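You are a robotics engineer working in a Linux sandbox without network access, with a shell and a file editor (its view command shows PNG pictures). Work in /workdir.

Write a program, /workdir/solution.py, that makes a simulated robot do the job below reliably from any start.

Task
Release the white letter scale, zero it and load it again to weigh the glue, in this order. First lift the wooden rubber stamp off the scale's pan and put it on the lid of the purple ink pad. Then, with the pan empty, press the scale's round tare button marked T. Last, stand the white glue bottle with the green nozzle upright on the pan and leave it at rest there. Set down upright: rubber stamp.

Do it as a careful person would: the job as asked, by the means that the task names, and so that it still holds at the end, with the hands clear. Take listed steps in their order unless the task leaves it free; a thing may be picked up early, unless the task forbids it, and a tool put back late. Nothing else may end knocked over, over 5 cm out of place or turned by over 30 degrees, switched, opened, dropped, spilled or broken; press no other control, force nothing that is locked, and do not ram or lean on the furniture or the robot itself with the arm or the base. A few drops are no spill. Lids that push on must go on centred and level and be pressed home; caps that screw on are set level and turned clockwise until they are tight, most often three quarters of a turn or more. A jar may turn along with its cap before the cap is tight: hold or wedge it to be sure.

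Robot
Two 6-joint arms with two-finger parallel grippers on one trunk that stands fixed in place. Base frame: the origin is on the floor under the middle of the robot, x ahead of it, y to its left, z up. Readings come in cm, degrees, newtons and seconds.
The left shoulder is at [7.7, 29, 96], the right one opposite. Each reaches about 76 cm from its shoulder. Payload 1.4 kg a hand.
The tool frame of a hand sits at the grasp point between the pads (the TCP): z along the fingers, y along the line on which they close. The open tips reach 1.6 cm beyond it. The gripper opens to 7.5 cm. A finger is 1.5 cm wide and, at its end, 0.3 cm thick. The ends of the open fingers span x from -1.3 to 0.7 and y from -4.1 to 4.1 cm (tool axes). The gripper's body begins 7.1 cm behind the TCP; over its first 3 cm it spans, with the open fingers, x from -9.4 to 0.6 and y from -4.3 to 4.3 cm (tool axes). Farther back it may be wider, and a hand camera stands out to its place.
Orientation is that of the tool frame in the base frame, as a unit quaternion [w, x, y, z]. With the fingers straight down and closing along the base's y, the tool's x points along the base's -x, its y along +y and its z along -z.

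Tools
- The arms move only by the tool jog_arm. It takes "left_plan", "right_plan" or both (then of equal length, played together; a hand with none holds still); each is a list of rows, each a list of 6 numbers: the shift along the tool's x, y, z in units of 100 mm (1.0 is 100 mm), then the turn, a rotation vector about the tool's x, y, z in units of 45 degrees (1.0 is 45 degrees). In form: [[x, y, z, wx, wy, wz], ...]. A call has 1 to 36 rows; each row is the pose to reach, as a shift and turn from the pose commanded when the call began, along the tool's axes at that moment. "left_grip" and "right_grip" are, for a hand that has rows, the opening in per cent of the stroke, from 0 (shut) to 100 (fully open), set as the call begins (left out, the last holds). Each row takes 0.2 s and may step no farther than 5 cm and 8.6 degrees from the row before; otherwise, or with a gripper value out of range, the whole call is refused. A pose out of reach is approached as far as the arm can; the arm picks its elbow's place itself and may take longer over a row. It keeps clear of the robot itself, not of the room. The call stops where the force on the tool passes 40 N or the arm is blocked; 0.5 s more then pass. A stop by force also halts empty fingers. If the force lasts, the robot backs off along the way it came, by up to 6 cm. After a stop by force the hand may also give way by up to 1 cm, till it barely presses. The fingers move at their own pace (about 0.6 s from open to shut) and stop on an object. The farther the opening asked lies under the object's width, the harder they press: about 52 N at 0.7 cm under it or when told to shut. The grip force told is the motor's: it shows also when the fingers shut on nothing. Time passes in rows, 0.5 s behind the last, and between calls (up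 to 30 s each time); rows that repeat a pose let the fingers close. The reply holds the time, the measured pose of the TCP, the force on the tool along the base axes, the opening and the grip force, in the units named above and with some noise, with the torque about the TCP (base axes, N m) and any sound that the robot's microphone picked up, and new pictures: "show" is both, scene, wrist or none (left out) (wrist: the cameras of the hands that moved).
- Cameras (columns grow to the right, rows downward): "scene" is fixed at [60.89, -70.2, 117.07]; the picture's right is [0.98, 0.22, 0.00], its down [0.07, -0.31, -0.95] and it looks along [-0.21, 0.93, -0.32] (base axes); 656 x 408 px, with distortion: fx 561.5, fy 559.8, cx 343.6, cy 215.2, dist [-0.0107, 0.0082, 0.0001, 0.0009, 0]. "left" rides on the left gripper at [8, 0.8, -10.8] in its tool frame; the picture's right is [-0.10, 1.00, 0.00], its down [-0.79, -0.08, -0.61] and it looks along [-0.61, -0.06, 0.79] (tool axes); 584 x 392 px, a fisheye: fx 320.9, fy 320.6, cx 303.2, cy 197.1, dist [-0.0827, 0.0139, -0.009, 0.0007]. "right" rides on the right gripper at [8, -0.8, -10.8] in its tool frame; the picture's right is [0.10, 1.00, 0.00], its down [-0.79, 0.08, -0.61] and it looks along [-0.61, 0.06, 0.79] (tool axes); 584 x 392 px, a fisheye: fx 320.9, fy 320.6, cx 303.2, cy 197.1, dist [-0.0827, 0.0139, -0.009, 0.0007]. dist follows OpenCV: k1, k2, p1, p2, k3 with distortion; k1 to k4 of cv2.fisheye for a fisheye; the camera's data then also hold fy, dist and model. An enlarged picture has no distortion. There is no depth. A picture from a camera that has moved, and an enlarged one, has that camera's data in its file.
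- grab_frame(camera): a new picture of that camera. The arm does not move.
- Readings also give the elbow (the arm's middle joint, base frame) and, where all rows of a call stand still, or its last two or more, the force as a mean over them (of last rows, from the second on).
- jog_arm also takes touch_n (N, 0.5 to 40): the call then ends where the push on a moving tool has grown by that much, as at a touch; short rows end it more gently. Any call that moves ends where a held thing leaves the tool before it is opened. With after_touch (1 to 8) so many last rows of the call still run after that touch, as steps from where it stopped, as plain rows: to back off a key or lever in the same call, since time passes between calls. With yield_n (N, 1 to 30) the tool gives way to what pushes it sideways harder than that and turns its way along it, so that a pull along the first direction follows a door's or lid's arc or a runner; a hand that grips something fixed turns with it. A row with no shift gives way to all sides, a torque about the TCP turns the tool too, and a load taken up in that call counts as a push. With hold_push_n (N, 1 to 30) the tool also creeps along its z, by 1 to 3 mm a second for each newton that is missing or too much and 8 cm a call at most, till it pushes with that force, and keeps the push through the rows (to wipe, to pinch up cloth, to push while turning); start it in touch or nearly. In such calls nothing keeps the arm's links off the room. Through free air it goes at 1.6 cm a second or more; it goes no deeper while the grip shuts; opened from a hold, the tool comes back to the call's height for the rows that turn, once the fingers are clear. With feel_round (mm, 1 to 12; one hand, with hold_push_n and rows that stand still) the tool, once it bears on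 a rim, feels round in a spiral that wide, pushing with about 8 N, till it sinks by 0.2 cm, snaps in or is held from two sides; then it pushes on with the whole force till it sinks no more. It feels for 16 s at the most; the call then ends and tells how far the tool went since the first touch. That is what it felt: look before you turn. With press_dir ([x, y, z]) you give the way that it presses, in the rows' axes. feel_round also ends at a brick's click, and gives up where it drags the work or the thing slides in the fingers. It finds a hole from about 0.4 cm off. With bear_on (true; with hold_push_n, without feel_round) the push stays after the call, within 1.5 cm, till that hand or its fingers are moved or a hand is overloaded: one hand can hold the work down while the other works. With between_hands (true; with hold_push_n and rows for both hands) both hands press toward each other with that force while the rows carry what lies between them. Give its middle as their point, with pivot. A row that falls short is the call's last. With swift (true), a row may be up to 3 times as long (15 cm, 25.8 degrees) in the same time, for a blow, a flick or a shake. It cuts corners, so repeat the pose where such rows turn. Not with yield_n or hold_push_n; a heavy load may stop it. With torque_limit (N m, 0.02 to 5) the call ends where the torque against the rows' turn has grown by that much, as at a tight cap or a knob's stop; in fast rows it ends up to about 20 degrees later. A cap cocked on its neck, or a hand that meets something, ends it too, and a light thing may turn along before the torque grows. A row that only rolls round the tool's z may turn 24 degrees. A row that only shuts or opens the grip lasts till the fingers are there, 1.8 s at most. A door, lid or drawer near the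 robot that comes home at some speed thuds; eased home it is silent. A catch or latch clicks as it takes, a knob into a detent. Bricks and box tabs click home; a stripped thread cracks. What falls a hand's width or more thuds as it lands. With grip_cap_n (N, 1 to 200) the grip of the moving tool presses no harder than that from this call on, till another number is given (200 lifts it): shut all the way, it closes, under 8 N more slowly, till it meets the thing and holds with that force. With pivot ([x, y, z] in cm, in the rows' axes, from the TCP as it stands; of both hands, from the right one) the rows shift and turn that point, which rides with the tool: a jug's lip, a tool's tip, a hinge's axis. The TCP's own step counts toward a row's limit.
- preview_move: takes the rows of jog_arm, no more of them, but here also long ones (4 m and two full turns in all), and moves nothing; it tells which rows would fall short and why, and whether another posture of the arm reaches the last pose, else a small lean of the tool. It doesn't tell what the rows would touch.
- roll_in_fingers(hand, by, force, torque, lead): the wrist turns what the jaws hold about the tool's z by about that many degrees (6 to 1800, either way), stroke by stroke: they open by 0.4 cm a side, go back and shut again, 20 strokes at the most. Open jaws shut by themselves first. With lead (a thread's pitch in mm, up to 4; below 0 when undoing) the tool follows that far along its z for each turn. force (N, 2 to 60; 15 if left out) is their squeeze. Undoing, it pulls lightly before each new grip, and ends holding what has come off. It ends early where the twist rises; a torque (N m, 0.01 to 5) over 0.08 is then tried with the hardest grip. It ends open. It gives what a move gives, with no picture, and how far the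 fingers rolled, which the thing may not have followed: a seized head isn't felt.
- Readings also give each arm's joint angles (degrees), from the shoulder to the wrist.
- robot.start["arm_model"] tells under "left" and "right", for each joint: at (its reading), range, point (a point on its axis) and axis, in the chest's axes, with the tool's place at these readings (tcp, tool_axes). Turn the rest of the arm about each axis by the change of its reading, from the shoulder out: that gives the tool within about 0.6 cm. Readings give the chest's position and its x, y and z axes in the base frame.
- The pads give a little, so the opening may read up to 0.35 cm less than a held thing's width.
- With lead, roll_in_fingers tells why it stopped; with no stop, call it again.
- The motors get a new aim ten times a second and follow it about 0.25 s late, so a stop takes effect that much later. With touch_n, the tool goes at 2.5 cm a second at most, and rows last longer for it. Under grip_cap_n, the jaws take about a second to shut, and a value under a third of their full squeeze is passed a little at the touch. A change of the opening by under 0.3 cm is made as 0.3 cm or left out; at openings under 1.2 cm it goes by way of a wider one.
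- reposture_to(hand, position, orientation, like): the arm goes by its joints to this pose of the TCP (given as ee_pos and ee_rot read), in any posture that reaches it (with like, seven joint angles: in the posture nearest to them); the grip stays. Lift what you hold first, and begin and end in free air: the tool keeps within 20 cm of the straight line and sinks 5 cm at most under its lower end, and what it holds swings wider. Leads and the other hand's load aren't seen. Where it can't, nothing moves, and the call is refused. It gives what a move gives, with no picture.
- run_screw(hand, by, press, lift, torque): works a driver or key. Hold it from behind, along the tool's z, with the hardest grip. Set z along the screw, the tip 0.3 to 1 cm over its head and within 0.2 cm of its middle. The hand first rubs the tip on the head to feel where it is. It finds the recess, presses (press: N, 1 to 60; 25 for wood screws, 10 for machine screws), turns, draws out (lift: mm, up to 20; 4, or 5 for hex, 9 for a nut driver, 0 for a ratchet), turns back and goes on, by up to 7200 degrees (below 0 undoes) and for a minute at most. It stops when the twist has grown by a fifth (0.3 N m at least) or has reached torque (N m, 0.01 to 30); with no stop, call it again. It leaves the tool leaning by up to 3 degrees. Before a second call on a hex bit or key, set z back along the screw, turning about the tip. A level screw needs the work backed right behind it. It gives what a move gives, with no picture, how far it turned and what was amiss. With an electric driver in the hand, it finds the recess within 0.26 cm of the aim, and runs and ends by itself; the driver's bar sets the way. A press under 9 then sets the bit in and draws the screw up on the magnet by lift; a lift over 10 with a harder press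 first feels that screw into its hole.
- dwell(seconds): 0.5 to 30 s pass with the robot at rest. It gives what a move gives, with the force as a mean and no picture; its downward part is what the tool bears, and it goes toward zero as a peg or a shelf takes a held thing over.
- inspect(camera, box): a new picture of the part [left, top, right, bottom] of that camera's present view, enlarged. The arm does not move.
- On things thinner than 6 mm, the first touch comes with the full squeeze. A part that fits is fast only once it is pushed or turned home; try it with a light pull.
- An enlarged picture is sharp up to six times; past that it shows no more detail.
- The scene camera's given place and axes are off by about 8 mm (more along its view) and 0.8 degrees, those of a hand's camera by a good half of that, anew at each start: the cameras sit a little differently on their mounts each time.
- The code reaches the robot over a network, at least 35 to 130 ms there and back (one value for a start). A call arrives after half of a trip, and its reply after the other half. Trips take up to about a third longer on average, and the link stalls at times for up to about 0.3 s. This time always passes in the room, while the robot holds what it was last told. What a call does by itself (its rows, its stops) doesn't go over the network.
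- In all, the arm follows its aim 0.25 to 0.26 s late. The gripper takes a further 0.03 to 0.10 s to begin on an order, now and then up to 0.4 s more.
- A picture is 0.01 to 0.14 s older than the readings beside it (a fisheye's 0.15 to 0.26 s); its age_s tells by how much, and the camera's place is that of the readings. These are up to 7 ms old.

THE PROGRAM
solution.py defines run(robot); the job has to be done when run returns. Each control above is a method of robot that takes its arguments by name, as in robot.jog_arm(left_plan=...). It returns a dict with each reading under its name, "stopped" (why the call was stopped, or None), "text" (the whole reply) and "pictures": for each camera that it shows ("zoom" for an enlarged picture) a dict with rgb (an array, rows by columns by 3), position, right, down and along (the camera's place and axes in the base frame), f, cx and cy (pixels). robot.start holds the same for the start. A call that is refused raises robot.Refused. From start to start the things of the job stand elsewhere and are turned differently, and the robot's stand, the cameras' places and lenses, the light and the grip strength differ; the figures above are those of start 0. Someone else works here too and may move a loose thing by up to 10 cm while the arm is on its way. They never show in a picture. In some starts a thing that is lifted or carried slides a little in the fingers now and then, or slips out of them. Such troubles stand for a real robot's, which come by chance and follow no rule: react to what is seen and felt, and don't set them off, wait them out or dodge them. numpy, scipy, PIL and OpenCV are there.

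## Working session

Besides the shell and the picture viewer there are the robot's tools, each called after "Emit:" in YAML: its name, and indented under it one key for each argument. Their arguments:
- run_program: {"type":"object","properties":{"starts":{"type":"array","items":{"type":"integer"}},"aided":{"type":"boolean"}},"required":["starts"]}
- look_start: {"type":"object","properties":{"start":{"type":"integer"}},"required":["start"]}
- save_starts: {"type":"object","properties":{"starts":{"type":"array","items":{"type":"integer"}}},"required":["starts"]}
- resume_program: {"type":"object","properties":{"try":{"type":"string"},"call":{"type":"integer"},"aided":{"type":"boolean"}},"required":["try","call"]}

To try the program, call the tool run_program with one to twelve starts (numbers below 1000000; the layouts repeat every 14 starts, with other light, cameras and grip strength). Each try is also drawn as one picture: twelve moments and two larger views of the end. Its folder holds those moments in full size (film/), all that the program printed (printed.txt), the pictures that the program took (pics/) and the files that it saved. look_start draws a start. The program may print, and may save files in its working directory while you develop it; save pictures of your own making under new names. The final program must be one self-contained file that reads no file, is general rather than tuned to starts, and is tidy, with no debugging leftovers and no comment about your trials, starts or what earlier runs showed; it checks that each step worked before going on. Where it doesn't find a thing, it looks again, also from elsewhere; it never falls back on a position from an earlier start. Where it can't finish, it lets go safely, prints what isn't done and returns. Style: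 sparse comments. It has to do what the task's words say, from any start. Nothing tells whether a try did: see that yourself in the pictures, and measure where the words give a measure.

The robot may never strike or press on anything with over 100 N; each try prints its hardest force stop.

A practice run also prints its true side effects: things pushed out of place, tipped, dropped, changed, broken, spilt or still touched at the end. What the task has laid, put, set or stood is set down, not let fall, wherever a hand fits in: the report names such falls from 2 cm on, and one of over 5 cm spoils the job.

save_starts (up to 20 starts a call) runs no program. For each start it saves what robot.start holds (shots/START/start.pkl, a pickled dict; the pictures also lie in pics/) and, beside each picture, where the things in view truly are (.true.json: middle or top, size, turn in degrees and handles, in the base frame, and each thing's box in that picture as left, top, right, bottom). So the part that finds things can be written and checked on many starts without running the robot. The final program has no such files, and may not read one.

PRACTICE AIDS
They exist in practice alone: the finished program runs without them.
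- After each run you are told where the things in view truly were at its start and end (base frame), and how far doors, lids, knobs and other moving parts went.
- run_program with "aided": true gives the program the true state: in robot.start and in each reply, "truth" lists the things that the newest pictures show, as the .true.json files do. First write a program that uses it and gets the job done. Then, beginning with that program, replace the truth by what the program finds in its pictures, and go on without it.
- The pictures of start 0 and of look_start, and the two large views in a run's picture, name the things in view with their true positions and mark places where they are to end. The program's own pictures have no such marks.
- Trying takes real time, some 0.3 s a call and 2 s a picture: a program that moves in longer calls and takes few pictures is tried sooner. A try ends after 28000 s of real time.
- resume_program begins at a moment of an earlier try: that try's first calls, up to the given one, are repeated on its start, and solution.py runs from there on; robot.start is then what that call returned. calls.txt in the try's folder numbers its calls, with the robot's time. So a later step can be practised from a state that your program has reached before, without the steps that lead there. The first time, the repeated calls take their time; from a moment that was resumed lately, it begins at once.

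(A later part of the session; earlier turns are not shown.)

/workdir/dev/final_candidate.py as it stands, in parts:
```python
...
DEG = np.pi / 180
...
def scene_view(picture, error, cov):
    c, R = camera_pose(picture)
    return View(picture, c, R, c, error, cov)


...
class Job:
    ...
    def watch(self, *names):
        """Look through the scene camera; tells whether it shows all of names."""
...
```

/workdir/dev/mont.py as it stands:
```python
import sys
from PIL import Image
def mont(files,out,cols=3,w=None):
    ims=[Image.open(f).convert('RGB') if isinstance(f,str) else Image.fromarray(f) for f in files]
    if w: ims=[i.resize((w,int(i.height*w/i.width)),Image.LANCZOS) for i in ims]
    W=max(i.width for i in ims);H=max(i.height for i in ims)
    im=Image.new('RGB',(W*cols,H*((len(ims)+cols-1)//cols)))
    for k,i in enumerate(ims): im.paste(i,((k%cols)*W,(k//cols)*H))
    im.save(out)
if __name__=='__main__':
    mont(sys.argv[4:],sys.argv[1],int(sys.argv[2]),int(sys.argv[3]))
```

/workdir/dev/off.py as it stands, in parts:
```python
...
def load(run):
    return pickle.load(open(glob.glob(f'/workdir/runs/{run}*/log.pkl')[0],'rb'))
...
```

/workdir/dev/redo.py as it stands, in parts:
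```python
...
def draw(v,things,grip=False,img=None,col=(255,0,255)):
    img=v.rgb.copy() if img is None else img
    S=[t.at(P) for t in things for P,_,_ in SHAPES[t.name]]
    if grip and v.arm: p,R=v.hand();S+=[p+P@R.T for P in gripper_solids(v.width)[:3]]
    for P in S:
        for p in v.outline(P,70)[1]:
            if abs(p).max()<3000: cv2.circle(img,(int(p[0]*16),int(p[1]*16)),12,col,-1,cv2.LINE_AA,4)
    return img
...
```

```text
truly, at the start (base frame, cm): rubber stamp middle [46.9, 7.5, 79.2], turned -151.0 degrees; ink pad middle [56.8, 18.7, 76.6], turned 158.0 degrees; letter scale tare button middle [45.9, -11.4, 77.9], slid to -0.0 (shut 0.0, open 0.2); glue bottle middle [66.6, 11.2, 84.2], turned -21.0 degrees; letter scale pan top [49.4, -0.1, 77.8], turned -45.0 degrees; letter scale middle [48.1, -1.4, 76.9], turned -45.0 degrees; ink pad lid middle [56.8, 18.5, 77.4], turned to -0.0 degrees (shut 0.0, open 125.0); left table drawer middle [25.9, 28.8, 66.4], slid to 0.0 (shut 0.0, open 31.0); long thin paper wedge middle [58.5, 33.0, 76.0], its own corners [[53.8, 31.5, 76.0], [54.4, 30.3, 76.0], [63.1, 35.0, 76.0], [62.7, 35.2, 76.0]], 100% lying open; long wide paper wedge middle [58.9, 34.4, 76.0], its own corners [[53.6, 33.5, 76.1], [53.7, 31.6, 76.0], [64.2, 36.2, 76.1], [53.6, 33.5, 76.1]], 100% lying open; glue nozzle middle [66.6, 11.2, 93.5], turned to 0.0 degrees (shut 0.0, open 180.0); paper strip middle [58.0, 39.1, 76.0], its own corners [[55.4, 38.8, 76.0], [60.2, 37.9, 76.0], [60.6, 39.5, 76.0], [55.7, 40.1, 76.0]], 100% lying open; paper strip middle [59.9, 36.5, 76.0], its own corners [[57.8, 34.5, 76.0], [57.8, 34.5, 76.0], [61.5, 38.1, 76.0], [59.9, 37.4, 76.0]], 100% lying open; letter middle [32.5, 53.8, 76.0], its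 own corners [[21.7, 49.1, 76.0], [29.8, 42.3, 76.0], [43.3, 58.4, 76.0], [35.2, 65.2, 76.0]], 100% lying open; chrysanthemum spray middle [52.3, 41.9, 78.2], turned -45.0 degrees; short paper wedge middle [62.7, 39.4, 76.0], its own corners [[60.5, 39.1, 76.0], [60.4, 37.4, 76.1], [65.0, 40.6, 76.1], [60.5, 39.1, 76.0]], 100% lying open
truly, at the end (base frame, cm): rubber stamp middle [57.4, 18.5, 78.9], turned -163.0 degrees; ink pad middle [56.8, 18.7, 76.6], turned 158.0 degrees; letter scale tare button middle [45.9, -11.4, 77.9], slid to -0.0 (shut 0.0, open 0.2); glue bottle middle [50.4, -0.4, 86.0], turned -24.0 degrees; letter scale pan top [49.4, -0.1, 77.8], turned -45.0 degrees; letter middle [32.5, 53.8, 76.0], its own corners [[21.7, 49.1, 76.0], [29.8, 42.3, 76.0], [43.3, 58.4, 76.0], [35.2, 65.2, 76.0]], 100% lying open; left table drawer middle [25.9, 28.8, 66.4], slid to 0.0 (shut 0.0, open 31.0); long wide paper wedge middle [58.9, 34.4, 76.0], its own corners [[53.6, 33.5, 76.1], [53.7, 31.6, 76.0], [64.2, 36.2, 76.1], [53.6, 33.5, 76.1]], 100% lying open; long thin paper wedge middle [58.5, 33.0, 76.0], its own corners [[53.8, 31.5, 76.0], [54.4, 30.3, 76.0], [63.1, 35.0, 76.0], [62.7, 35.2, 76.0]], 100% lying open; glue nozzle middle [50.4, -0.4, 95.3], turned to 0.0 degrees (shut 0.0, open 180.0); chrysanthemum spray middle [52.3, 41.9, 78.2], turned -45.0 degrees; ink pad lid middle [56.8, 18.5, 77.4], turned to -0.0 degrees (shut 0.0, open 125.0); paper strip middle [58.0, 39.1, 76.0], its own corners [[55.4, 38.8, 76.0], [60.2, 37.9, 76.0], [60.6, 39.5, 76.0], [55.7, 40.1, 76.0]], 100% lying open; paper strip middle [59.9, 36.5, 76.0], its own corners [[57.8, 34.5, 76.0], [57.8, 34.5, 76.0], [61.5, 38.1, 76.0], [59.9, 37.4, 76.0]], 100%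 lying open; chrysanthemum spray middle [55.8, 41.3, 78.0], turned -45.0 degrees; short paper wedge middle [62.7, 39.4, 76.0], its own corners [[60.5, 39.1, 76.0], [60.4, 37.4, 76.1], [65.0, 40.6, 76.1], [60.5, 39.1, 76.0]], 100% lying open
truly, parts that move: letter scale tare button slides from 0 (shut) to 2 (open) mm: -0 at the start, -0 to 2 on the way, -0 at the end; ink pad lid turns from 0 (shut) to 125 (open) degrees: -0 at the start, -0 to -0 on the way, -0 at the end; left table drawer slides from 0 (shut) to 310 (open) mm: 0 at the start, 0 to 0 on the way, 0 at the end; glue nozzle turns from 0 (shut) to 180 (open) degrees: 0 at the start, 0 to 0 on the way, 0 at the end; right table drawer slides from 0 (shut) to 310 (open) mm: 0 at the start, 0 to 0 on the way, 0 at the end
Done.

start 7135: the program ran to its end; ended at 119 s after 115 calls; force stops 0; side effects: none; picture: runs/023_start7135/film.png
truly, at the start (base frame, cm): rubber stamp middle [60.5, -1.7, 79.2], turned -90.0 degrees; ink pad middle [59.2, 14.9, 76.6], turned 42.0 degrees; letter scale tare button middle [49.4, -14.9, 77.9], slid to -0.0 (shut 0.0, open 0.2); glue bottle middle [64.8, 5.3, 84.2], turned -143.0 degrees; letter scale pan top [52.9, -3.7, 77.8], turned -45.0 degrees; letter scale middle [51.6, -4.9, 76.9], turned -45.0 degrees; left table drawer middle [29.5, 25.2, 66.4], slid to 0.0 (shut 0.0, open 31.0); ink pad lid middle [59.1, 15.0, 77.4], turned to -0.0 degrees (shut 0.0, open 125.0); glue nozzle middle [64.8, 5.3, 93.5], turned to 0.0 degrees (shut 0.0, open 180.0); long thin paper wedge middle [62.0, 29.5, 76.0], its own corners [[57.3, 28.0, 76.0], [57.9, 26.7, 76.0], [66.7, 31.5, 76.0], [66.3, 31.7, 76.0]], 100% lying open; long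 wide paper wedge middle [62.5, 30.9, 76.0], its own corners [[57.1, 30.0, 76.1], [57.2, 28.1, 76.0], [67.7, 32.6, 76.1], [57.1, 30.0, 76.1]], 100% lying open; letter middle [36.0, 50.2, 76.0], its own corners [[25.3, 45.5, 76.0], [33.3, 38.8, 76.0], [46.8, 54.9, 76.0], [38.8, 61.6, 76.0]], 100% lying open; paper strip middle [61.5, 35.5, 76.0], its own corners [[58.9, 35.3, 76.0], [63.7, 34.3, 76.0], [64.1, 36.0, 76.0], [59.2, 36.5, 76.0]], 100% lying open; paper strip middle [63.4, 32.9, 76.0], its own corners [[61.4, 30.9, 76.0], [61.4, 30.9, 76.0], [65.1, 34.6, 76.0], [63.4, 33.9, 76.0]], 100% lying open
truly, at the end (base frame, cm): rubber stamp middle [59.2, 15.0, 78.9], turned -156.0 degrees; ink pad middle [59.2, 14.9, 76.6], turned 42.0 degrees; letter scale tare button middle [49.4, -14.9, 77.9], slid to -0.0 (shut 0.0, open 0.2); glue bottle middle [53.3, -3.1, 86.0], turned -144.0 degrees; letter scale pan top [52.9, -3.7, 77.8], turned -45.0 degrees; letter middle [36.0, 50.2, 76.0], its own corners [[25.3, 45.5, 76.0], [33.3, 38.8, 76.0], [46.8, 54.9, 76.0], [38.8, 61.6, 76.0]], 100% lying open; left table drawer middle [29.5, 25.2, 66.4], slid to 0.0 (shut 0.0, open 31.0); glue nozzle middle [53.3, -3.1, 95.3], turned to 0.0 degrees (shut 0.0, open 180.0); chrysanthemum spray middle [55.9, 38.3, 78.2], turned -45.0 degrees; long wide paper wedge middle [62.5, 30.9, 76.0], its own corners [[57.1, 30.0, 76.1], [57.2, 28.1, 76.0], [67.7, 32.6, 76.1], [57.1, 30.0, 76.1]], 100% lying open; long thin paper wedge middle [62.0, 29.5, 76.0], its own corners [[57.3, 28.0, 76.0], [57.9, 26.7, 76.0], [66.7, 31.5, 76.0], [66.3, 31.7, 76.0]], 100% lying open; paper strip middle [61.5, 35.5, 76.0], its own corners [[58.9, 35.3, 76.0], [63.7, 34.3, 76.0], [64.1, 36.0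, 76.0], [59.2, 36.5, 76.0]], 100% lying open; ink pad lid middle [59.1, 15.0, 77.4], turned to -0.0 degrees (shut 0.0, open 125.0); paper strip middle [63.4, 32.9, 76.0], its own corners [[61.4, 30.9, 76.0], [61.4, 30.9, 76.0], [65.1, 34.6, 76.0], [63.4, 33.9, 76.0]], 100% lying open; letter scale middle [51.6, -4.9, 76.9], turned -45.0 degrees; chrysanthemum spray middle [59.3, 37.8, 78.0], turned -45.0 degrees
truly, parts that move: letter scale tare button slides from 0 (shut) to 2 (open) mm: -0 at the start, -0 to 2 on the way, -0 at the end; left table drawer slides from 0 (shut) to 310 (open) mm: 0 at the start, 0 to 0 on the way, 0 at the end; ink pad lid turns from 0 (shut) to 125 (open) degrees: -0 at the start, -0 to -0 on the way, -0 at the end; glue nozzle turns from 0 (shut) to 180 (open) degrees: 0 at the start, 0 to 0 on the way, 0 at the end; right table drawer slides from 0 (shut) to 310 (open) mm: 0 at the start, 0 to 0 on the way, 0 at the end
Done.

start 8148: the program ran to its end; ended at 128 s after 129 calls; force stops 0; side effects: none; picture: runs/023_start8148/film.png
truly, at the start (base frame, cm): rubber stamp middle [57.0, -1.3, 79.2], turned 25.0 degrees; ink pad middle [61.6, 14.1, 76.6], turned -47.0 degrees; letter scale tare button middle [45.9, -11.4, 77.9], slid to -0.0 (shut 0.0, open 0.2); glue bottle middle [68.1, -2.5, 84.2], turned 27.0 degrees; letter scale pan top [49.4, -0.1, 77.8], turned -45.0 degrees; letter scale middle [48.1, -1.4, 76.9], turned -45.0 degrees; left table drawer middle [25.9, 28.8, 66.4], slid to 0.0 (shut 0.0, open 31.0); ink pad lid middle [61.7, 14.2, 77.4], turned to -0.0 degrees (shut 0.0, open 125.0); glue nozzle middle [68.1, -2.5, 93.5], turned to 0.0 degrees (shut 0.0, open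 180.0); long thin paper wedge middle [58.5, 33.0, 76.0], its own corners [[53.8, 31.5, 76.0], [54.4, 30.2, 76.0], [63.2, 35.0, 76.0], [62.7, 35.2, 76.0]], 100% lying open; long wide paper wedge middle [58.9, 34.4, 76.0], its own corners [[53.6, 33.5, 76.1], [53.7, 31.6, 76.0], [64.2, 36.2, 76.1], [53.6, 33.5, 76.1]], 100% lying open; paper strip middle [59.9, 36.5, 76.0], its own corners [[57.8, 34.4, 76.0], [57.8, 34.4, 76.0], [61.5, 38.1, 76.0], [59.9, 37.4, 76.0]], 100% lying open; paper strip middle [58.0, 39.0, 76.0], its own corners [[55.4, 38.8, 76.0], [60.2, 37.8, 76.0], [60.6, 39.5, 76.0], [55.7, 40.1, 76.0]], 100% lying open
truly, at the end (base frame, cm): rubber stamp middle [62.1, 14.1, 78.9], turned 43.0 degrees; ink pad middle [61.6, 14.1, 76.6], turned -47.0 degrees; letter scale tare button middle [45.9, -11.4, 77.9], slid to -0.0 (shut 0.0, open 0.2); glue bottle middle [50.0, 0.3, 86.0], turned 24.0 degrees; letter scale pan top [49.4, -0.1, 77.8], turned -45.0 degrees; letter middle [32.5, 53.7, 76.0], its own corners [[21.8, 49.1, 76.0], [29.8, 42.3, 76.0], [43.3, 58.4, 76.0], [35.3, 65.2, 76.0]], 100% lying open; left table drawer middle [25.9, 28.8, 66.4], slid to 0.0 (shut 0.0, open 31.0); long wide paper wedge middle [58.9, 34.4, 76.0], its own corners [[53.6, 33.5, 76.1], [53.7, 31.6, 76.0], [64.2, 36.2, 76.1], [53.6, 33.5, 76.1]], 100% lying open; long thin paper wedge middle [58.5, 33.0, 76.0], its own corners [[53.8, 31.5, 76.0], [54.4, 30.2, 76.0], [63.2, 35.0, 76.0], [62.7, 35.2, 76.0]], 100% lying open; glue nozzle middle [50.0, 0.3, 95.3], turned to 0.0 degrees (shut 0.0, open 180.0); chrysanthemum spray middle [52.4, 41.8, 78.2], turned -45.0 degrees; paper strip middle [58.0, 39.0, 76.0], its own corners [[55.4, 38.8, 76.0], [60.2,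 37.8, 76.0], [60.6, 39.5, 76.0], [55.7, 40.1, 76.0]], 100% lying open; paper strip middle [59.9, 36.5, 76.0], its own corners [[57.8, 34.4, 76.0], [57.8, 34.4, 76.0], [61.5, 38.1, 76.0], [59.9, 37.4, 76.0]], 100% lying open; chrysanthemum spray middle [55.8, 41.3, 78.0], turned -45.0 degrees; short paper wedge middle [62.7, 39.4, 76.0], its own corners [[60.5, 39.0, 76.0], [60.4, 37.4, 76.1], [65.0, 40.6, 76.1], [60.5, 39.0, 76.0]], 100% lying open; letter scale middle [48.1, -1.4, 76.9], turned -45.0 degrees
truly, parts that move: letter scale tare button slides from 0 (shut) to 2 (open) mm: -0 at the start, -0 to 2 on the way, -0 at the end; left table drawer slides from 0 (shut) to 310 (open) mm: 0 at the start, 0 to 0 on the way, 0 at the end; ink pad lid turns from 0 (shut) to 125 (open) degrees: -0 at the start, -0 to -0 on the way, -0 at the end; glue nozzle turns from 0 (shut) to 180 (open) degrees: 0 at the start, 0 to 0 on the way, 0 at the end; right table drawer slides from 0 (shut) to 310 (open) mm: 0 at the start, 0 to 0 on the way, 0 at the end
Done.

start 8151: the program ran to its end; ended at 120 s after 121 calls; force stops 0; side effects: none; picture: runs/023_start8151/film.png
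truly, at the start (base frame, cm): rubber stamp middle [53.0, -4.6, 79.2], turned 133.0 degrees; ink pad middle [41.6, 22.9, 76.6], turned -39.0 degrees; letter scale tare button middle [45.9, -11.4, 77.9], slid to -0.0 (shut 0.0, open 0.2); glue bottle middle [62.6, 6.0, 84.2], turned 153.0 degrees; letter scale pan top [49.4, -0.1, 77.8], turned -45.0 degrees; ink pad lid middle [41.7, 23.1, 77.4], turned to -0.0 degrees (shut 0.0, open 125.0); letter scale middle [48.1, -1.4, 76.9], turned -45.0 degrees; glue nozzle middle [62.6, 6.0, 93.5], turned to 0.0 degrees (shut 0.0, open 180.0); left table drawer middle [25.9, 28.8, 66.4], slid to 0.0 (shut 0.0, open 31.0); long thin paper wedge middle [58.5, 33.0, 76.0], its own corners [[53.8, 31.5, 76.0], [54.4, 30.3, 76.0], [63.1, 35.0, 76.0], [62.7, 35.2, 76.0]], 100% lying open; long wide paper wedge middle [58.9, 34.4, 76.0], its own corners [[53.6, 33.5, 76.1], [53.7, 31.6, 76.0], [64.2, 36.2, 76.1], [53.6, 33.5, 76.1]], 100% lying open; paper strip middle [59.9, 36.5, 76.0], its own corners [[57.8, 34.5, 76.0], [57.8, 34.5, 76.0], [61.5, 38.1, 76.0], [59.9, 37.4, 76.0]], 100% lying open; paper strip middle [58.0, 39.1, 76.0], its own corners [[55.4, 38.8, 76.0], [60.2, 37.9, 76.0], [60.6, 39.5, 76.0], [55.7, 40.1, 76.0]], 100% lying open
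truly, at the end (base frame, cm): rubber stamp middle [42.3, 22.8, 78.9], turned 138.0 degrees; ink pad middle [41.6, 22.9, 76.6], turned -39.0 degrees; letter scale tare button middle [45.9, -11.4, 77.9], slid to -0.0 (shut 0.0, open 0.2); glue bottle middle [49.9, 0.3, 86.0], turned 156.0 degrees; letter scale pan top [49.4, -0.1, 77.8], turned -45.0 degrees; ink pad lid middle [41.7, 23.0, 77.4], turned to -0.0 degrees (shut 0.0, open 125.0); letter middle [32.5, 53.8, 76.0], its own corners [[21.7, 49.1, 76.0], [29.8, 42.3, 76.0], [43.3, 58.4, 76.0], [35.2, 65.2, 76.0]], 100% lying open; left table drawer middle [25.9, 28.8, 66.4], slid to 0.0 (shut 0.0, open 31.0); glue nozzle middle [49.9, 0.3, 95.3], turned to 0.0 degrees (shut 0.0, open 180.0); long wide paper wedge middle [58.9, 34.4, 76.0], its own corners [[53.6, 33.5, 76.1], [53.7, 31.6, 76.0], [64.2, 36.2, 76.1], [53.6, 33.5, 76.1]], 100% lying open; long thin paper wedge middle [58.5, 33.0, 76.0], its own corners [[53.8, 31.5, 76.0], [54.4, 30.3, 76.0], [63.1, 35.0, 76.0], [62.7, 35.2, 76.0]], 100% lying open; chrysanthemum spray middle [52.3, 41.9, 78.2], turned -45.0 degrees; paper strip middle [58.0, 39.1, 76.0], its own corners [[55.4, 38.8, 76.0], [60.2, 37.9, 76.0], [60.6, 39.5, 76.0], [55.7, 40.1, 76.0]], 100% lying open; paper strip middle [59.9, 36.5, 76.0], its own corners [[57.8, 34.5, 76.0], [57.8, 34.5, 76.0], [61.5, 38.1, 76.0], [59.9, 37.4, 76.0]], 100% lying open; chrysanthemum spray middle [55.8, 41.3, 78.0], turned -45.0 degrees; letter scale middle [48.1, -1.4, 76.9], turned -45.0 degrees
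truly, parts that move: letter scale tare button slides from 0 (shut) to 2 (open) mm: -0 at the start, -0 to 2 on the way, -0 at the end; ink pad lid turns from 0 (shut) to 125 (open) degrees: -0 at the start, -0 to -0 on the way, -0 at the end; glue nozzle turns from 0 (shut) to 180 (open) degrees: 0 at the start, 0 to 0 on the way, 0 at the end; left table drawer slides from 0 (shut) to 310 (open) mm: 0 at the start, 0 to 0 on the way, 0 at the end; right table drawer slides from 0 (shut) to 310 (open) mm: 0 at the start, 0 to 0 on the way, 0 at the end
Done.

start 9167: the program ran to its end; ended at 144 s after 148 calls; force stops 0; side effects: none; picture: runs/023_start9167/film.png
truly, at the start (base frame, cm): rubber stamp middle [47.4, 5.5, 79.2], turned 126.0 degrees; ink pad middle [56.5, 21.0, 76.6], turned -42.0 degrees; letter scale tare button middle [45.9, -11.4, 77.9], slid to -0.0 (shut 0.0, open 0.2); glue bottle middle [63.6, 10.7, 84.2], turned 30.0 degrees; letter scale pan top [49.4, -0.1, 77.8], turned -45.0 degrees; letter scale middle [48.1, -1.4, 76.9], turned -45.0 degrees; glue nozzle middle [63.6, 10.7, 93.5], turned to 0.0 degrees (shut 0.0, open 180.0); ink pad lid middle [56.6, 21.1, 77.4], turned to -0.0 degrees (shut 0.0, open 125.0); left table drawer middle [25.9, 28.8, 66.4], slid to 0.0 (shut 0.0, open 31.0); long thin paper wedge middle [58.5, 33.0, 76.0], its own corners [[53.8, 31.5, 76.0], [54.4, 30.3, 76.0], [63.1, 35.0, 76.0], [62.7, 35.2, 76.0]], 100% lying open; long wide paper wedge middle [58.9, 34.4, 76.0], its own corners [[53.6, 33.5, 76.1], [53.7, 31.6, 76.0], [64.2, 36.2, 76.1], [53.6, 33.5, 76.1]], 100% lying open; paper scrap middle [59.1, 36.9, 76.0], its own corners [[58.4, 36.7, 76.0], [58.4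, 35.4, 76.0], [59.9, 37.7, 76.0], [59.9, 37.8, 76.0]], 100% lying open
truly, at the end (base frame, cm): rubber stamp middle [57.1, 21.1, 78.9], turned 140.0 degrees; ink pad middle [56.5, 21.0, 76.6], turned -42.0 degrees; letter scale tare button middle [45.9, -11.4, 77.9], slid to -0.0 (shut 0.0, open 0.2); glue bottle middle [49.9, -0.2, 86.0], turned 29.0 degrees; letter scale pan top [49.4, -0.1, 77.8], turned -45.0 degrees; letter middle [32.5, 53.8, 76.0], its own corners [[21.7, 49.1, 76.0], [29.8, 42.3, 76.0], [43.3, 58.4, 76.0], [35.2, 65.2, 76.0]], 100% lying open; left table drawer middle [25.9, 28.8, 66.4], slid to 0.0 (shut 0.0, open 31.0); long wide paper wedge middle [58.9, 34.4, 76.0], its own corners [[53.6, 33.5, 76.1], [53.7, 31.6, 76.0], [64.2, 36.2, 76.1], [53.6, 33.5, 76.1]], 100% lying open; ink pad lid middle [56.6, 21.1, 77.4], turned to -0.0 degrees (shut 0.0, open 125.0); long thin paper wedge middle [58.5, 33.0, 76.0], its own corners [[53.8, 31.5, 76.0], [54.4, 30.3, 76.0], [63.1, 35.0, 76.0], [62.7, 35.2, 76.0]], 100% lying open; glue nozzle middle [49.9, -0.2, 95.3], turned to 0.0 degrees (shut 0.0, open 180.0); chrysanthemum spray middle [52.3, 41.9, 78.2], turned -45.0 degrees; paper strip middle [58.0, 39.1, 76.0], its own corners [[55.4, 38.8, 76.0], [60.2, 37.9, 76.0], [60.6, 39.5, 76.0], [55.7, 40.1, 76.0]], 100% lying open; paper scrap middle [59.1, 36.9, 76.0], its own corners [[58.4, 36.7, 76.0], [58.4, 35.4, 76.0], [59.9, 37.7, 76.0], [59.9, 37.8, 76.0]], 100% lying open; paper strip middle [59.9, 36.5, 76.0], its own corners [[57.8, 34.5, 76.0], [57.8, 34.5, 76.0], [61.5, 38.1, 76.0], [59.9, 37.4, 76.0]], 100% lying open; chrysanthemum spray middle [55.8, 41.3, 78.0], turned -45.0 degrees
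truly, parts that move: letter scale tare button slides from 0 (shut) to 2 (open) mm: -0 at the start, -0 to 2 on the way, -0 at the end; glue nozzle turns from 0 (shut) to 180 (open) degrees: 0 at the start, 0 to 0 on the way, 0 at the end; ink pad lid turns from 0 (shut) to 125 (open) degrees: -0 at the start, -0 to -0 on the way, -0 at the end; left table drawer slides from 0 (shut) to 310 (open) mm: 0 at the start, 0 to 0 on the way, 0 at the end; right table drawer slides from 0 (shut) to 310 (open) mm: 0 at the start, 0 to 0 on the way, 0 at the end
Setback: the stamp has moved.
Done.

start 9172: the program ran to its end; ended at 132 s after 132 calls; force stops 0; side effects: none; picture: runs/023_start9172/film.png
truly, at the start (base frame, cm): rubber stamp middle [58.5, 1.9, 79.2], turned 134.0 degrees; ink pad middle [59.0, 16.3, 76.6], turned -61.0 degrees; letter scale tare button middle [49.4, -14.9, 77.9], slid to -0.0 (shut 0.0, open 0.2); glue bottle middle [70.7, -4.7, 84.2], turned 69.0 degrees; letter scale pan top [52.9, -3.7, 77.8], turned -45.0 degrees; letter scale middle [51.6, -4.9, 76.9], turned -45.0 degrees; left table drawer middle [29.5, 25.2, 66.4], slid to 0.0 (shut 0.0, open 31.0); ink pad lid middle [59.2, 16.4, 77.4], turned to -0.0 degrees (shut 0.0, open 125.0); glue nozzle middle [70.7, -4.7, 93.5], turned to 0.0 degrees (shut 0.0, open 180.0)
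truly, at the end (base frame, cm): rubber stamp middle [59.5, 16.4, 78.9], turned 135.0 degrees; ink pad middle [59.0, 16.3, 76.6], turned -61.0 degrees; letter scale tare button middle [49.4, -14.9, 77.9], slid to -0.0 (shut 0.0, open 0.2); glue bottle middle [53.8, -4.2, 86.0], turned 62.0 degrees; letter scale pan top [52.9, -3.7, 77.8], turned -45.0 degrees; letter middle [36.1, 50.2, 76.0], its own corners [[25.3, 45.5, 76.0], [33.3, 38.8, 76.0], [46.8, 54.9, 76.0], [38.8, 61.6, 76.0]], 100% lying open; left table drawer middle [29.5, 25.2, 66.4], slid to 0.0 (shut 0.0, open 31.0); glue nozzle middle [53.8, -4.2, 95.3], turned to 0.0 degrees (shut 0.0, open 180.0); chrysanthemum spray middle [55.9, 38.3, 78.2], turned -45.0 degrees; long wide paper wedge middle [62.5, 30.8, 76.0], its own corners [[57.1, 30.0, 76.1], [57.2, 28.1, 76.0], [67.8, 32.6, 76.1], [57.1, 30.0, 76.1]], 100% lying open; long thin paper wedge middle [62.1, 29.4, 76.0], its own corners [[57.3, 28.0, 76.0], [57.9, 26.7, 76.0], [66.7, 31.4, 76.0], [66.3, 31.7, 76.0]], 100% lying open; ink pad lid middle [59.2, 16.4, 77.4], turned to -0.0 degrees (shut 0.0, open 125.0); paper strip middle [61.5, 35.5, 76.0], its own corners [[58.9, 35.3, 76.0], [63.7, 34.3, 76.0], [64.1, 36.0, 76.0], [59.2, 36.5, 76.0]], 100% lying open; letter scale middle [51.6, -4.9, 76.9], turned -45.0 degrees
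truly, parts that move: letter scale tare button slides from 0 (shut) to 2 (open) mm: -0 at the start, -0 to 2 on the way, -0 at the end; left table drawer slides from 0 (shut) to 310 (open) mm: 0 at the start, 0 to 0 on the way, 0 at the end; ink pad lid turns from 0 (shut) to 125 (open) degrees: -0 at the start, -0 to -0 on the way, -0 at the end; glue nozzle turns from 0 (shut) to 180 (open) degrees: 0 at the start, 0 to 0 on the way, 0 at the end; right table drawer slides from 0 (shut) to 310 (open) mm: 0 at the start, 0 to 0 on the way, 0 at the end
Done.
```

```bash
cd /workdir; md5sum solution.py
ls runs/023_start5112/pics | head -12; ls runs/023_start5112/pics | wc -l; cat dev/redo.py | head -70; cat dev/hook.py | head -60
```

```text
7e0a968b3c1190d646ce2d7d96a8745a  solution.py
000_left.json
000_left.png
000_right.json
000_right.png
000_scene.json
000_scene.png
001_scene.json
001_scene.png
002_scene.json
002_scene.png
005_scene.json
005_scene.png
212
import glob,pickle,json,sys,time
import numpy as np
np.set_printoptions(precision=2,suppress=True,linewidth=170)
exec(''.join(open(f).read() for f in sorted(glob.glob('/workdir/dev/parts/*.py'))))
from mont import mont
QUIET=[False]
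def note(*a):
    if not QUIET[0]: print(*[f'{x:.2f}' if isinstance(x,(float,np.floating)) else x for x in a])
def report(job, view, names):
    W = job.world
    note('look', view.arm.hand if view.arm else 'scene', f'ok{int(getattr(view, "placed_well", 0))}',
         *[f'{n}={W[n].p.round(1)} y{W[n].yaw / DEG:.0f} a{W[n].agree:.2f} s{W[n].seen:.2f}' + ('' if W[n].upright else ' LYING') if n in job.seen else n + '=NONE' for n in names],
         *([f'e{np.linalg.norm(view.error[:3]) / DEG:.1f}'] if view.arm else []))
def load(run): return pickle.load(open(glob.glob(f'/workdir/runs/{run}*/log.pkl')[0],'rb'))
class Rep:
    class Refused(Exception): pass
    def __init__(s,d,i): s.d,s.i,s.start=d,i,d['start']
    def __getattr__(s,name):
        def call(**k):
            n,_,r=s.d['log'][s.i];s.i+=1
            assert n==name,(s.i,n,name)
            return r
        return call
time.sleep=lambda s:None
def restore(d,call):
    s=copy.deepcopy(d['snaps'][call]);job=Job(Rep(d,call-1))
    W=job.world;W.things={t[0]:Thing(*t) for t in s['things']};W.white,W.table,job.scene=s['white'],s['table'],s['scene']
    arm=None
    if s['hand']:
        arm=job.arms[s['hand']=='right'];arm.__dict__.update(s['arm']);arm.held=s['held'] and Thing(*s['held'])
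    return job,arm,s['names']
def redo(d,call):
    job,arm,names=restore(d,call)
    if arm: job.look(arm,*names)
    else: job.watch(*names)
    return job,arm
def draw(v,things,grip=False,img=None,col=(255,0,255)):
    img=v.rgb.copy() if img is None else img
    S=[t.at(P) for t in things for P,_,_ in SHAPES[t.name]]
    if grip and v.arm: p,R=v.hand();S+=[p+P@R.T for P in gripper_solids(v.width)[:3]]
    for P in S:
        for p in v.outline(P,70)[1]:
            if abs(p).max()<3000: cv2.circle(img,(int(p[0]*16),int(p[1]*16)),12,col,-1,cv2.LINE_AA,4)
    return img
def grey(m): return np.dstack([np.clip(m*255,0,255).astype(np.uint8)]*3)
def pics(d,calls):
    out=[]
    for c in calls:
        for p in d['log'][c-1][2].get('pictures',{}).values():
            img=np.array(p['rgb']);cv2.putText(img,str(c),(5,25),0,.8,(255,255,0),2);out.append(img)
    return out


import pickle, time, traceback
np.set_printoptions(precision=2, suppress=True, linewidth=200)
CLOCK = [0, 0]
import io
NOTES = io.StringIO()


def note(*a):
    print(f'[{CLOCK[1]}|{CLOCK[0]:.0f}]', *[f'{x:.2f}' if isinstance(x, (float, np.floating)) else x for x in a], file=NOTES)


def report(job, view, names):
    W = job.world
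    note('look', view.arm.hand if view.arm else 'scene', f'ok{int(getattr(view, "placed_well", 0))}',
         *[f'{n}={W[n].p.round(1)} y{W[n].yaw / DEG:.0f} a{W[n].agree:.2f} s{W[n].seen:.2f}' + ('' if W[n].upright else ' LYING') if n in job.seen else n + '=NONE' for n in names],
         *([f'e{np.linalg.norm(view.error[:3]) / DEG:.1f}'] if view.arm else []))


TRUTH = {}
SNAPS = {}


def truth(name, thing, W, job=None, arm=None):
    if job and TRUTH: job.robot.grab_frame(camera=arm.hand)
    t = TRUTH.get({'stamp': 'rubber stamp', 'bottle': 'glue bottle'}[name])
    return f'z {thing.p[2] - W.table:.2f} true {t["foot_top_z"][0] - 76:.2f}' if t else ''


def _snap(job, arm, names):
    tup = lambda t: t and (t.name, t.p.copy(), t.R.copy())
    SNAPS[CLOCK[1] + 1] = copy.deepcopy(dict(
        names=names, hand=arm and arm.hand, scene=job.scene, white=job.world.white, table=job.world.table,
        things=[tup(t) for t in job.world.things.values()], held=arm and tup(arm.held),
        arm=arm and {k: getattr(arm, k) for k in 'state cov q width mount_shift calibrated surveyed read_p read_R'.split()}))


_look, _watch = Job.look, Job.watch
Job.look = lambda job, arm, *names, **k: (_snap(job, arm, names), _look(job, arm, *names, **k))[1]
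Job.watch = lambda job, *names, **k: (_snap(job, None, names), _watch(job, *names, **k))[1]


class Proxy:
    def __init__(s, robot):
        s.robot, s.start, s.Refused, s.log = robot, robot.start, robot.Refused, []

    def __getattr__(s, name):
        def call(**k):
            r = getattr(s.robot, name)(**k)
            CLOCK[0] = r.get('clock', CLOCK[0]); CLOCK[1] += 1
            for t in r.get('truth') or []: TRUTH[t['name']] = t
            s.log.append((name, k, r))
            if r.get('heard'): note('HEARD', r['heard'])
            return r
        return call


_run = run
```

View /workdir/runs/023_start5112/film.png

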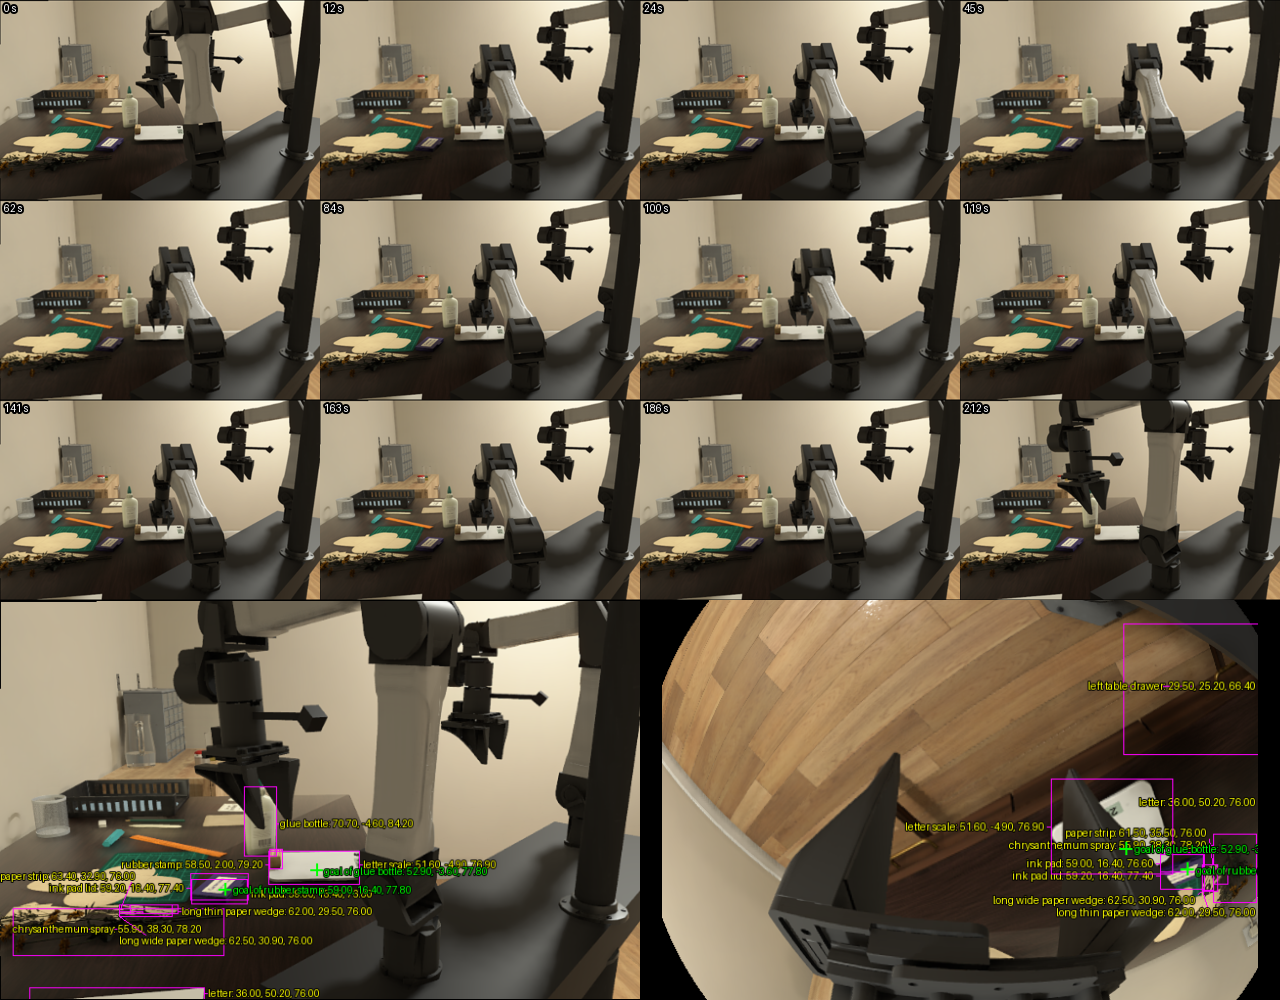

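```bash
cd /workdir; python - <<'E'
import json,sys
sys.path.insert(0,'dev')
from PIL import Image
d=json.load(open('runs/023_start5112/pics/001_scene.json'));print(d)
import glob
fs=sorted(glob.glob('runs/023_start5112/pics/*.png'));print([f.split('/')[-1] for f in fs[:16]])
E
ls dev/*.py; ls shots | wc -l
```

```text
{'position': [-24.23, 78.14, 119.3], 'right': [-0.7518, -0.6594, 0.0], 'down': [-0.161, 0.1835, -0.9698], 'along': [0.6394, -0.7291, -0.2441], 'f': 561.5, 'cx': 343.6, 'cy': 215.2, 'fy': 559.8, 'dist': [-0.0107, 0.0082, 0.0001, 0.0009, 0], 'model': 'radial', 'age_s': 0.034}
['000_left.png', '000_right.png', '000_scene.png', '001_scene.png', '002_scene.png', '005_scene.png', '009_left.png', '010_zoom.png', '012_left.png', '013_zoom.png', '015_left.png', '017_left.png', '020_left.png', '022_left.png', '024_left.png', '026_left.png']
dev/base.py
dev/c1.py
dev/c2.py
dev/c3.py
dev/c4.py
dev/c5.py
dev/e1.py
dev/e2.py
dev/e3.py
dev/ed.py
dev/final_018.py
dev/final_candidate.py
dev/hook.py
dev/hook_drop.py
dev/hook_plain.py
dev/mont.py
dev/off.py
dev/redo.py
dev/replay.py
dev/t1.py
dev/t10.py
dev/t11.py
dev/t12.py
dev/t13.py
dev/t14.py
dev/t15.py
dev/t16.py
dev/t17.py
dev/t18.py
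dev/t2.py
dev/t3.py
dev/t4.py
dev/t5.py
dev/t6.py
dev/t7.py
dev/t8.py
dev/t8b.py
dev/t8c.py
dev/t9.py
dev/table.py
dev/v1.py
dev/v2.py
dev/v3.py
dev/v4.py
dev/v5.py
dev/v6.py
dev/v7.py
dev/vis.py
dev/w1.py
dev/w2.py
dev/w3.py
dev/w4.py
dev/w5.py
dev/w6.py
dev/w7.py
dev/w8.py
61
```

Emit:
save_starts:
  starts: [5112]

```text
shots/5112: start.pkl, pics/000_scene.true.json, pics/000_right.true.json, pics/000_left.true.json
```

```bash
cd /workdir/dev; cat > s1.py <<'E'
from redo import *
from PIL import Image
def pic(run,name):
    d=json.load(open(f'/workdir/runs/{run}/pics/{name}.json')); d['rgb']=np.array(Image.open(f'/workdir/runs/{run}/pics/{name}.png').convert('RGB')); return d
if __name__=='__main__':
    start=pickle.load(open('/workdir/shots/5112/start.pkl','rb'))
    class R:
        Refused=Exception
        def __init__(s): s.start=start
        def grab_frame(s,camera): return {'pictures':{camera:s.p}}
    r=R();job=Job(r);ims=[]
    for n in ('001_scene','002_scene','005_scene'):
        r.p=pic('023_start5112',n); job.watch('bottle','pad','stamp')
        if job.world.things:
            s=job.world['scale'];print(n,s.p,s.yaw/DEG,s.agree,s.seen,s.parts)
            v=scene_view(r.p,*job.scene); im=draw(v,job.world.things.values())
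        else: im=r.p['rgb']
        ims.append(cv2.resize(im[170:340,180:460],None,fx=2.3,fy=2.3,interpolation=cv2.INTER_CUBIC))
    a=pic('023_start5112','009_left')['rgb']
    ims.append(cv2.resize(a,ims[0].shape[1::-1]))
    Image.fromarray(np.vstack([np.hstack(ims[:2]),np.hstack(ims[2:])])).save('/workdir/dev/s1.png')
E
OMP_NUM_THREADS=1 python s1.py
```

```text
SCALE moved [ 60.82 -14.93  69.33]
look scene ok1 bottle=NONE pad=NONE stamp=[72.7 -9.4 69.3] y127 a0.64 s1.00
001_scene [ 60.82 -14.93  69.33] -45.31226696933742 0.8627450980392157 1.0 [0.84 0.89 1.  ]
look scene ok1 bottle=NONE pad=NONE stamp=[72.7 -9.4 69.3] y127 a0.79 s1.00
002_scene [ 60.82 -14.93  69.33] -45.31226696933742 0.8627450980392157 1.0 [0.84 0.89 1.  ]
look scene ok0 bottle=NONE pad=NONE stamp=[72.7 -9.4 69.3] y127 a0.77 s1.00
005_scene [ 60.82 -14.93  69.33] -45.31226696933742 0.8627450980392157 1.0 [0.84 0.89 1.  ]
```

View /workdir/dev/s1.png

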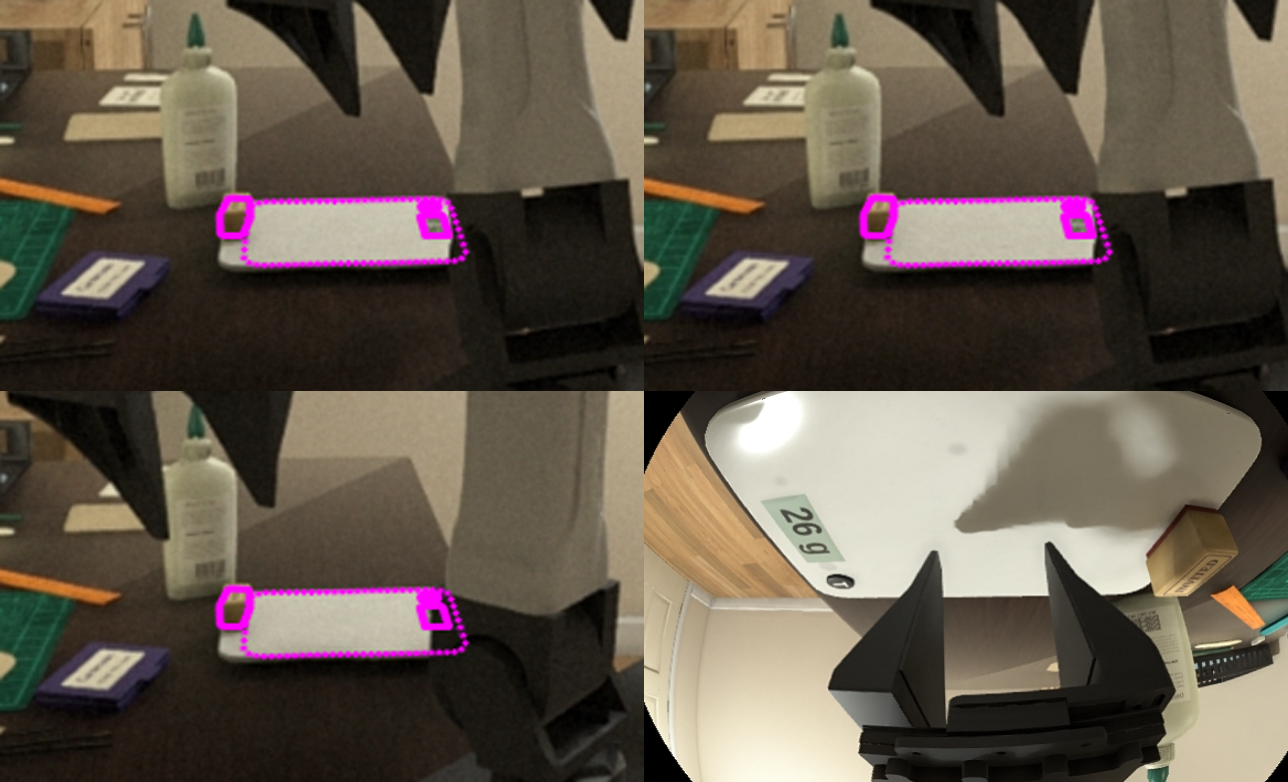

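Emit:
save_starts:
  starts: [300,301,302,303,304,305,306,307,308,309,310,311,312,313,314,315,316,317,318,319]

```text
shots/300: start.pkl, pics/000_scene.true.json, pics/000_right.true.json, pics/000_left.true.json
shots/301: start.pkl, pics/000_scene.true.json, pics/000_right.true.json, pics/000_left.true.json
shots/302: start.pkl, pics/000_scene.true.json, pics/000_right.true.json, pics/000_left.true.json
shots/303: start.pkl, pics/000_scene.true.json, pics/000_right.true.json, pics/000_left.true.json
shots/304: start.pkl, pics/000_scene.true.json, pics/000_right.true.json, pics/000_left.true.json
shots/305: start.pkl, pics/000_scene.true.json, pics/000_right.true.json, pics/000_left.true.json
shots/306: start.pkl, pics/000_scene.true.json, pics/000_right.true.json, pics/000_left.true.json
shots/307: start.pkl, pics/000_scene.true.json, pics/000_right.true.json, pics/000_left.true.json
shots/308: start.pkl, pics/000_scene.true.json, pics/000_right.true.json, pics/000_left.true.json
shots/309: start.pkl, pics/000_scene.true.json, pics/000_right.true.json, pics/000_left.true.json
shots/310: start.pkl, pics/000_scene.true.json, pics/000_right.true.json, pics/000_left.true.json
shots/311: start.pkl, pics/000_scene.true.json, pics/000_right.true.json, pics/000_left.true.json
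shots/312: start.pkl, pics/000_scene.true.json, pics/000_right.true.json, pics/000_left.true.json
shots/313: start.pkl, pics/000_scene.true.json, pics/000_right.true.json, pics/000_left.true.json
shots/314: start.pkl, pics/000_scene.true.json, pics/000_right.true.json, pics/000_left.true.json
shots/315: start.pkl, pics/000_scene.true.json, pics/000_right.true.json, pics/000_left.true.json
shots/316: start.pkl, pics/000_scene.true.json, pics/000_right.true.json, pics/000_left.true.json
shots/317: start.pkl, pics/000_scene.true.json, pics/000_right.true.json, pics/000_left.true.json
shots/318: start.pkl, pics/000_scene.true.json, pics/000_right.true.json, pics/000_left.true.json
shots/319: start.pkl, pics/000_scene.true.json, pics/000_right.true.json, pics/000_left.true.json
```

Emit:
save_starts:
  starts: [320,321,322,323,324,325,326,327,328,329,330,331,332,333,334,335,336,337,338,339]

```text
shots/320: start.pkl, pics/000_scene.true.json, pics/000_right.true.json, pics/000_left.true.json
shots/321: start.pkl, pics/000_scene.true.json, pics/000_right.true.json, pics/000_left.true.json
shots/322: start.pkl, pics/000_scene.true.json, pics/000_right.true.json, pics/000_left.true.json
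shots/323: start.pkl, pics/000_scene.true.json, pics/000_right.true.json, pics/000_left.true.json
shots/324: start.pkl, pics/000_scene.true.json, pics/000_right.true.json, pics/000_left.true.json
shots/325: start.pkl, pics/000_scene.true.json, pics/000_right.true.json, pics/000_left.true.json
shots/326: start.pkl, pics/000_scene.true.json, pics/000_right.true.json, pics/000_left.true.json
shots/327: start.pkl, pics/000_scene.true.json, pics/000_right.true.json, pics/000_left.true.json
shots/328: start.pkl, pics/000_scene.true.json, pics/000_right.true.json, pics/000_left.true.json
shots/329: start.pkl, pics/000_scene.true.json, pics/000_right.true.json, pics/000_left.true.json
shots/330: start.pkl, pics/000_scene.true.json, pics/000_right.true.json, pics/000_left.true.json
shots/331: start.pkl, pics/000_scene.true.json, pics/000_right.true.json, pics/000_left.true.json
shots/332: start.pkl, pics/000_scene.true.json, pics/000_right.true.json, pics/000_left.true.json
shots/333: start.pkl, pics/000_scene.true.json, pics/000_right.true.json, pics/000_left.true.json
shots/334: start.pkl, pics/000_scene.true.json, pics/000_right.true.json, pics/000_left.true.json
shots/335: start.pkl, pics/000_scene.true.json, pics/000_right.true.json, pics/000_left.true.json
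shots/336: start.pkl, pics/000_scene.true.json, pics/000_right.true.json, pics/000_left.true.json
shots/337: start.pkl, pics/000_scene.true.json, pics/000_right.true.json, pics/000_left.true.json
shots/338: start.pkl, pics/000_scene.true.json, pics/000_right.true.json, pics/000_left.true.json
shots/339: start.pkl, pics/000_scene.true.json, pics/000_right.true.json, pics/000_left.true.json
```

Emit:
save_starts:
  starts: [340,341,342,343,344,345,346,347,348,349,350,351,352,353,354,355,356,357,358,359]

```text
shots/340: start.pkl, pics/000_scene.true.json, pics/000_right.true.json, pics/000_left.true.json
shots/341: start.pkl, pics/000_scene.true.json, pics/000_right.true.json, pics/000_left.true.json
shots/342: start.pkl, pics/000_scene.true.json, pics/000_right.true.json, pics/000_left.true.json
shots/343: start.pkl, pics/000_scene.true.json, pics/000_right.true.json, pics/000_left.true.json
shots/344: start.pkl, pics/000_scene.true.json, pics/000_right.true.json, pics/000_left.true.json
shots/345: start.pkl, pics/000_scene.true.json, pics/000_right.true.json, pics/000_left.true.json
shots/346: start.pkl, pics/000_scene.true.json, pics/000_right.true.json, pics/000_left.true.json
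shots/347: start.pkl, pics/000_scene.true.json, pics/000_right.true.json, pics/000_left.true.json
shots/348: start.pkl, pics/000_scene.true.json, pics/000_right.true.json, pics/000_left.true.json
shots/349: start.pkl, pics/000_scene.true.json, pics/000_right.true.json, pics/000_left.true.json
shots/350: start.pkl, pics/000_scene.true.json, pics/000_right.true.json, pics/000_left.true.json
shots/351: start.pkl, pics/000_scene.true.json, pics/000_right.true.json, pics/000_left.true.json
shots/352: start.pkl, pics/000_scene.true.json, pics/000_right.true.json, pics/000_left.true.json
shots/353: start.pkl, pics/000_scene.true.json, pics/000_right.true.json, pics/000_left.true.json
shots/354: start.pkl, pics/000_scene.true.json, pics/000_right.true.json, pics/000_left.true.json
shots/355: start.pkl, pics/000_scene.true.json, pics/000_right.true.json, pics/000_left.true.json
shots/356: start.pkl, pics/000_scene.true.json, pics/000_right.true.json, pics/000_left.true.json
shots/357: start.pkl, pics/000_scene.true.json, pics/000_right.true.json, pics/000_left.true.json
shots/358: start.pkl, pics/000_scene.true.json, pics/000_right.true.json, pics/000_left.true.json
shots/359: start.pkl, pics/000_scene.true.json, pics/000_right.true.json, pics/000_left.true.json
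```

Emit:
save_starts:
  starts: [360,361,362,363,364,365,366,367,368,369,370,371,372,373,374,375,376,377,378,379]

```text
shots/360: start.pkl, pics/000_scene.true.json, pics/000_right.true.json, pics/000_left.true.json
shots/361: start.pkl, pics/000_scene.true.json, pics/000_right.true.json, pics/000_left.true.json
shots/362: start.pkl, pics/000_scene.true.json, pics/000_right.true.json, pics/000_left.true.json
shots/363: start.pkl, pics/000_scene.true.json, pics/000_right.true.json, pics/000_left.true.json
shots/364: start.pkl, pics/000_scene.true.json, pics/000_right.true.json, pics/000_left.true.json
shots/365: start.pkl, pics/000_scene.true.json, pics/000_right.true.json, pics/000_left.true.json
shots/366: start.pkl, pics/000_scene.true.json, pics/000_right.true.json, pics/000_left.true.json
shots/367: start.pkl, pics/000_scene.true.json, pics/000_right.true.json, pics/000_left.true.json
shots/368: start.pkl, pics/000_scene.true.json, pics/000_right.true.json, pics/000_left.true.json
shots/369: start.pkl, pics/000_scene.true.json, pics/000_right.true.json, pics/000_left.true.json
shots/370: start.pkl, pics/000_scene.true.json, pics/000_right.true.json, pics/000_left.true.json
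shots/371: start.pkl, pics/000_scene.true.json, pics/000_right.true.json, pics/000_left.true.json
shots/372: start.pkl, pics/000_scene.true.json, pics/000_right.true.json, pics/000_left.true.json
shots/373: start.pkl, pics/000_scene.true.json, pics/000_right.true.json, pics/000_left.true.json
shots/374: start.pkl, pics/000_scene.true.json, pics/000_right.true.json, pics/000_left.true.json
shots/375: start.pkl, pics/000_scene.true.json, pics/000_right.true.json, pics/000_left.true.json
shots/376: start.pkl, pics/000_scene.true.json, pics/000_right.true.json, pics/000_left.true.json
shots/377: start.pkl, pics/000_scene.true.json, pics/000_right.true.json, pics/000_left.true.json
shots/378: start.pkl, pics/000_scene.true.json, pics/000_right.true.json, pics/000_left.true.json
shots/379: start.pkl, pics/000_scene.true.json, pics/000_right.true.json, pics/000_left.true.json
```

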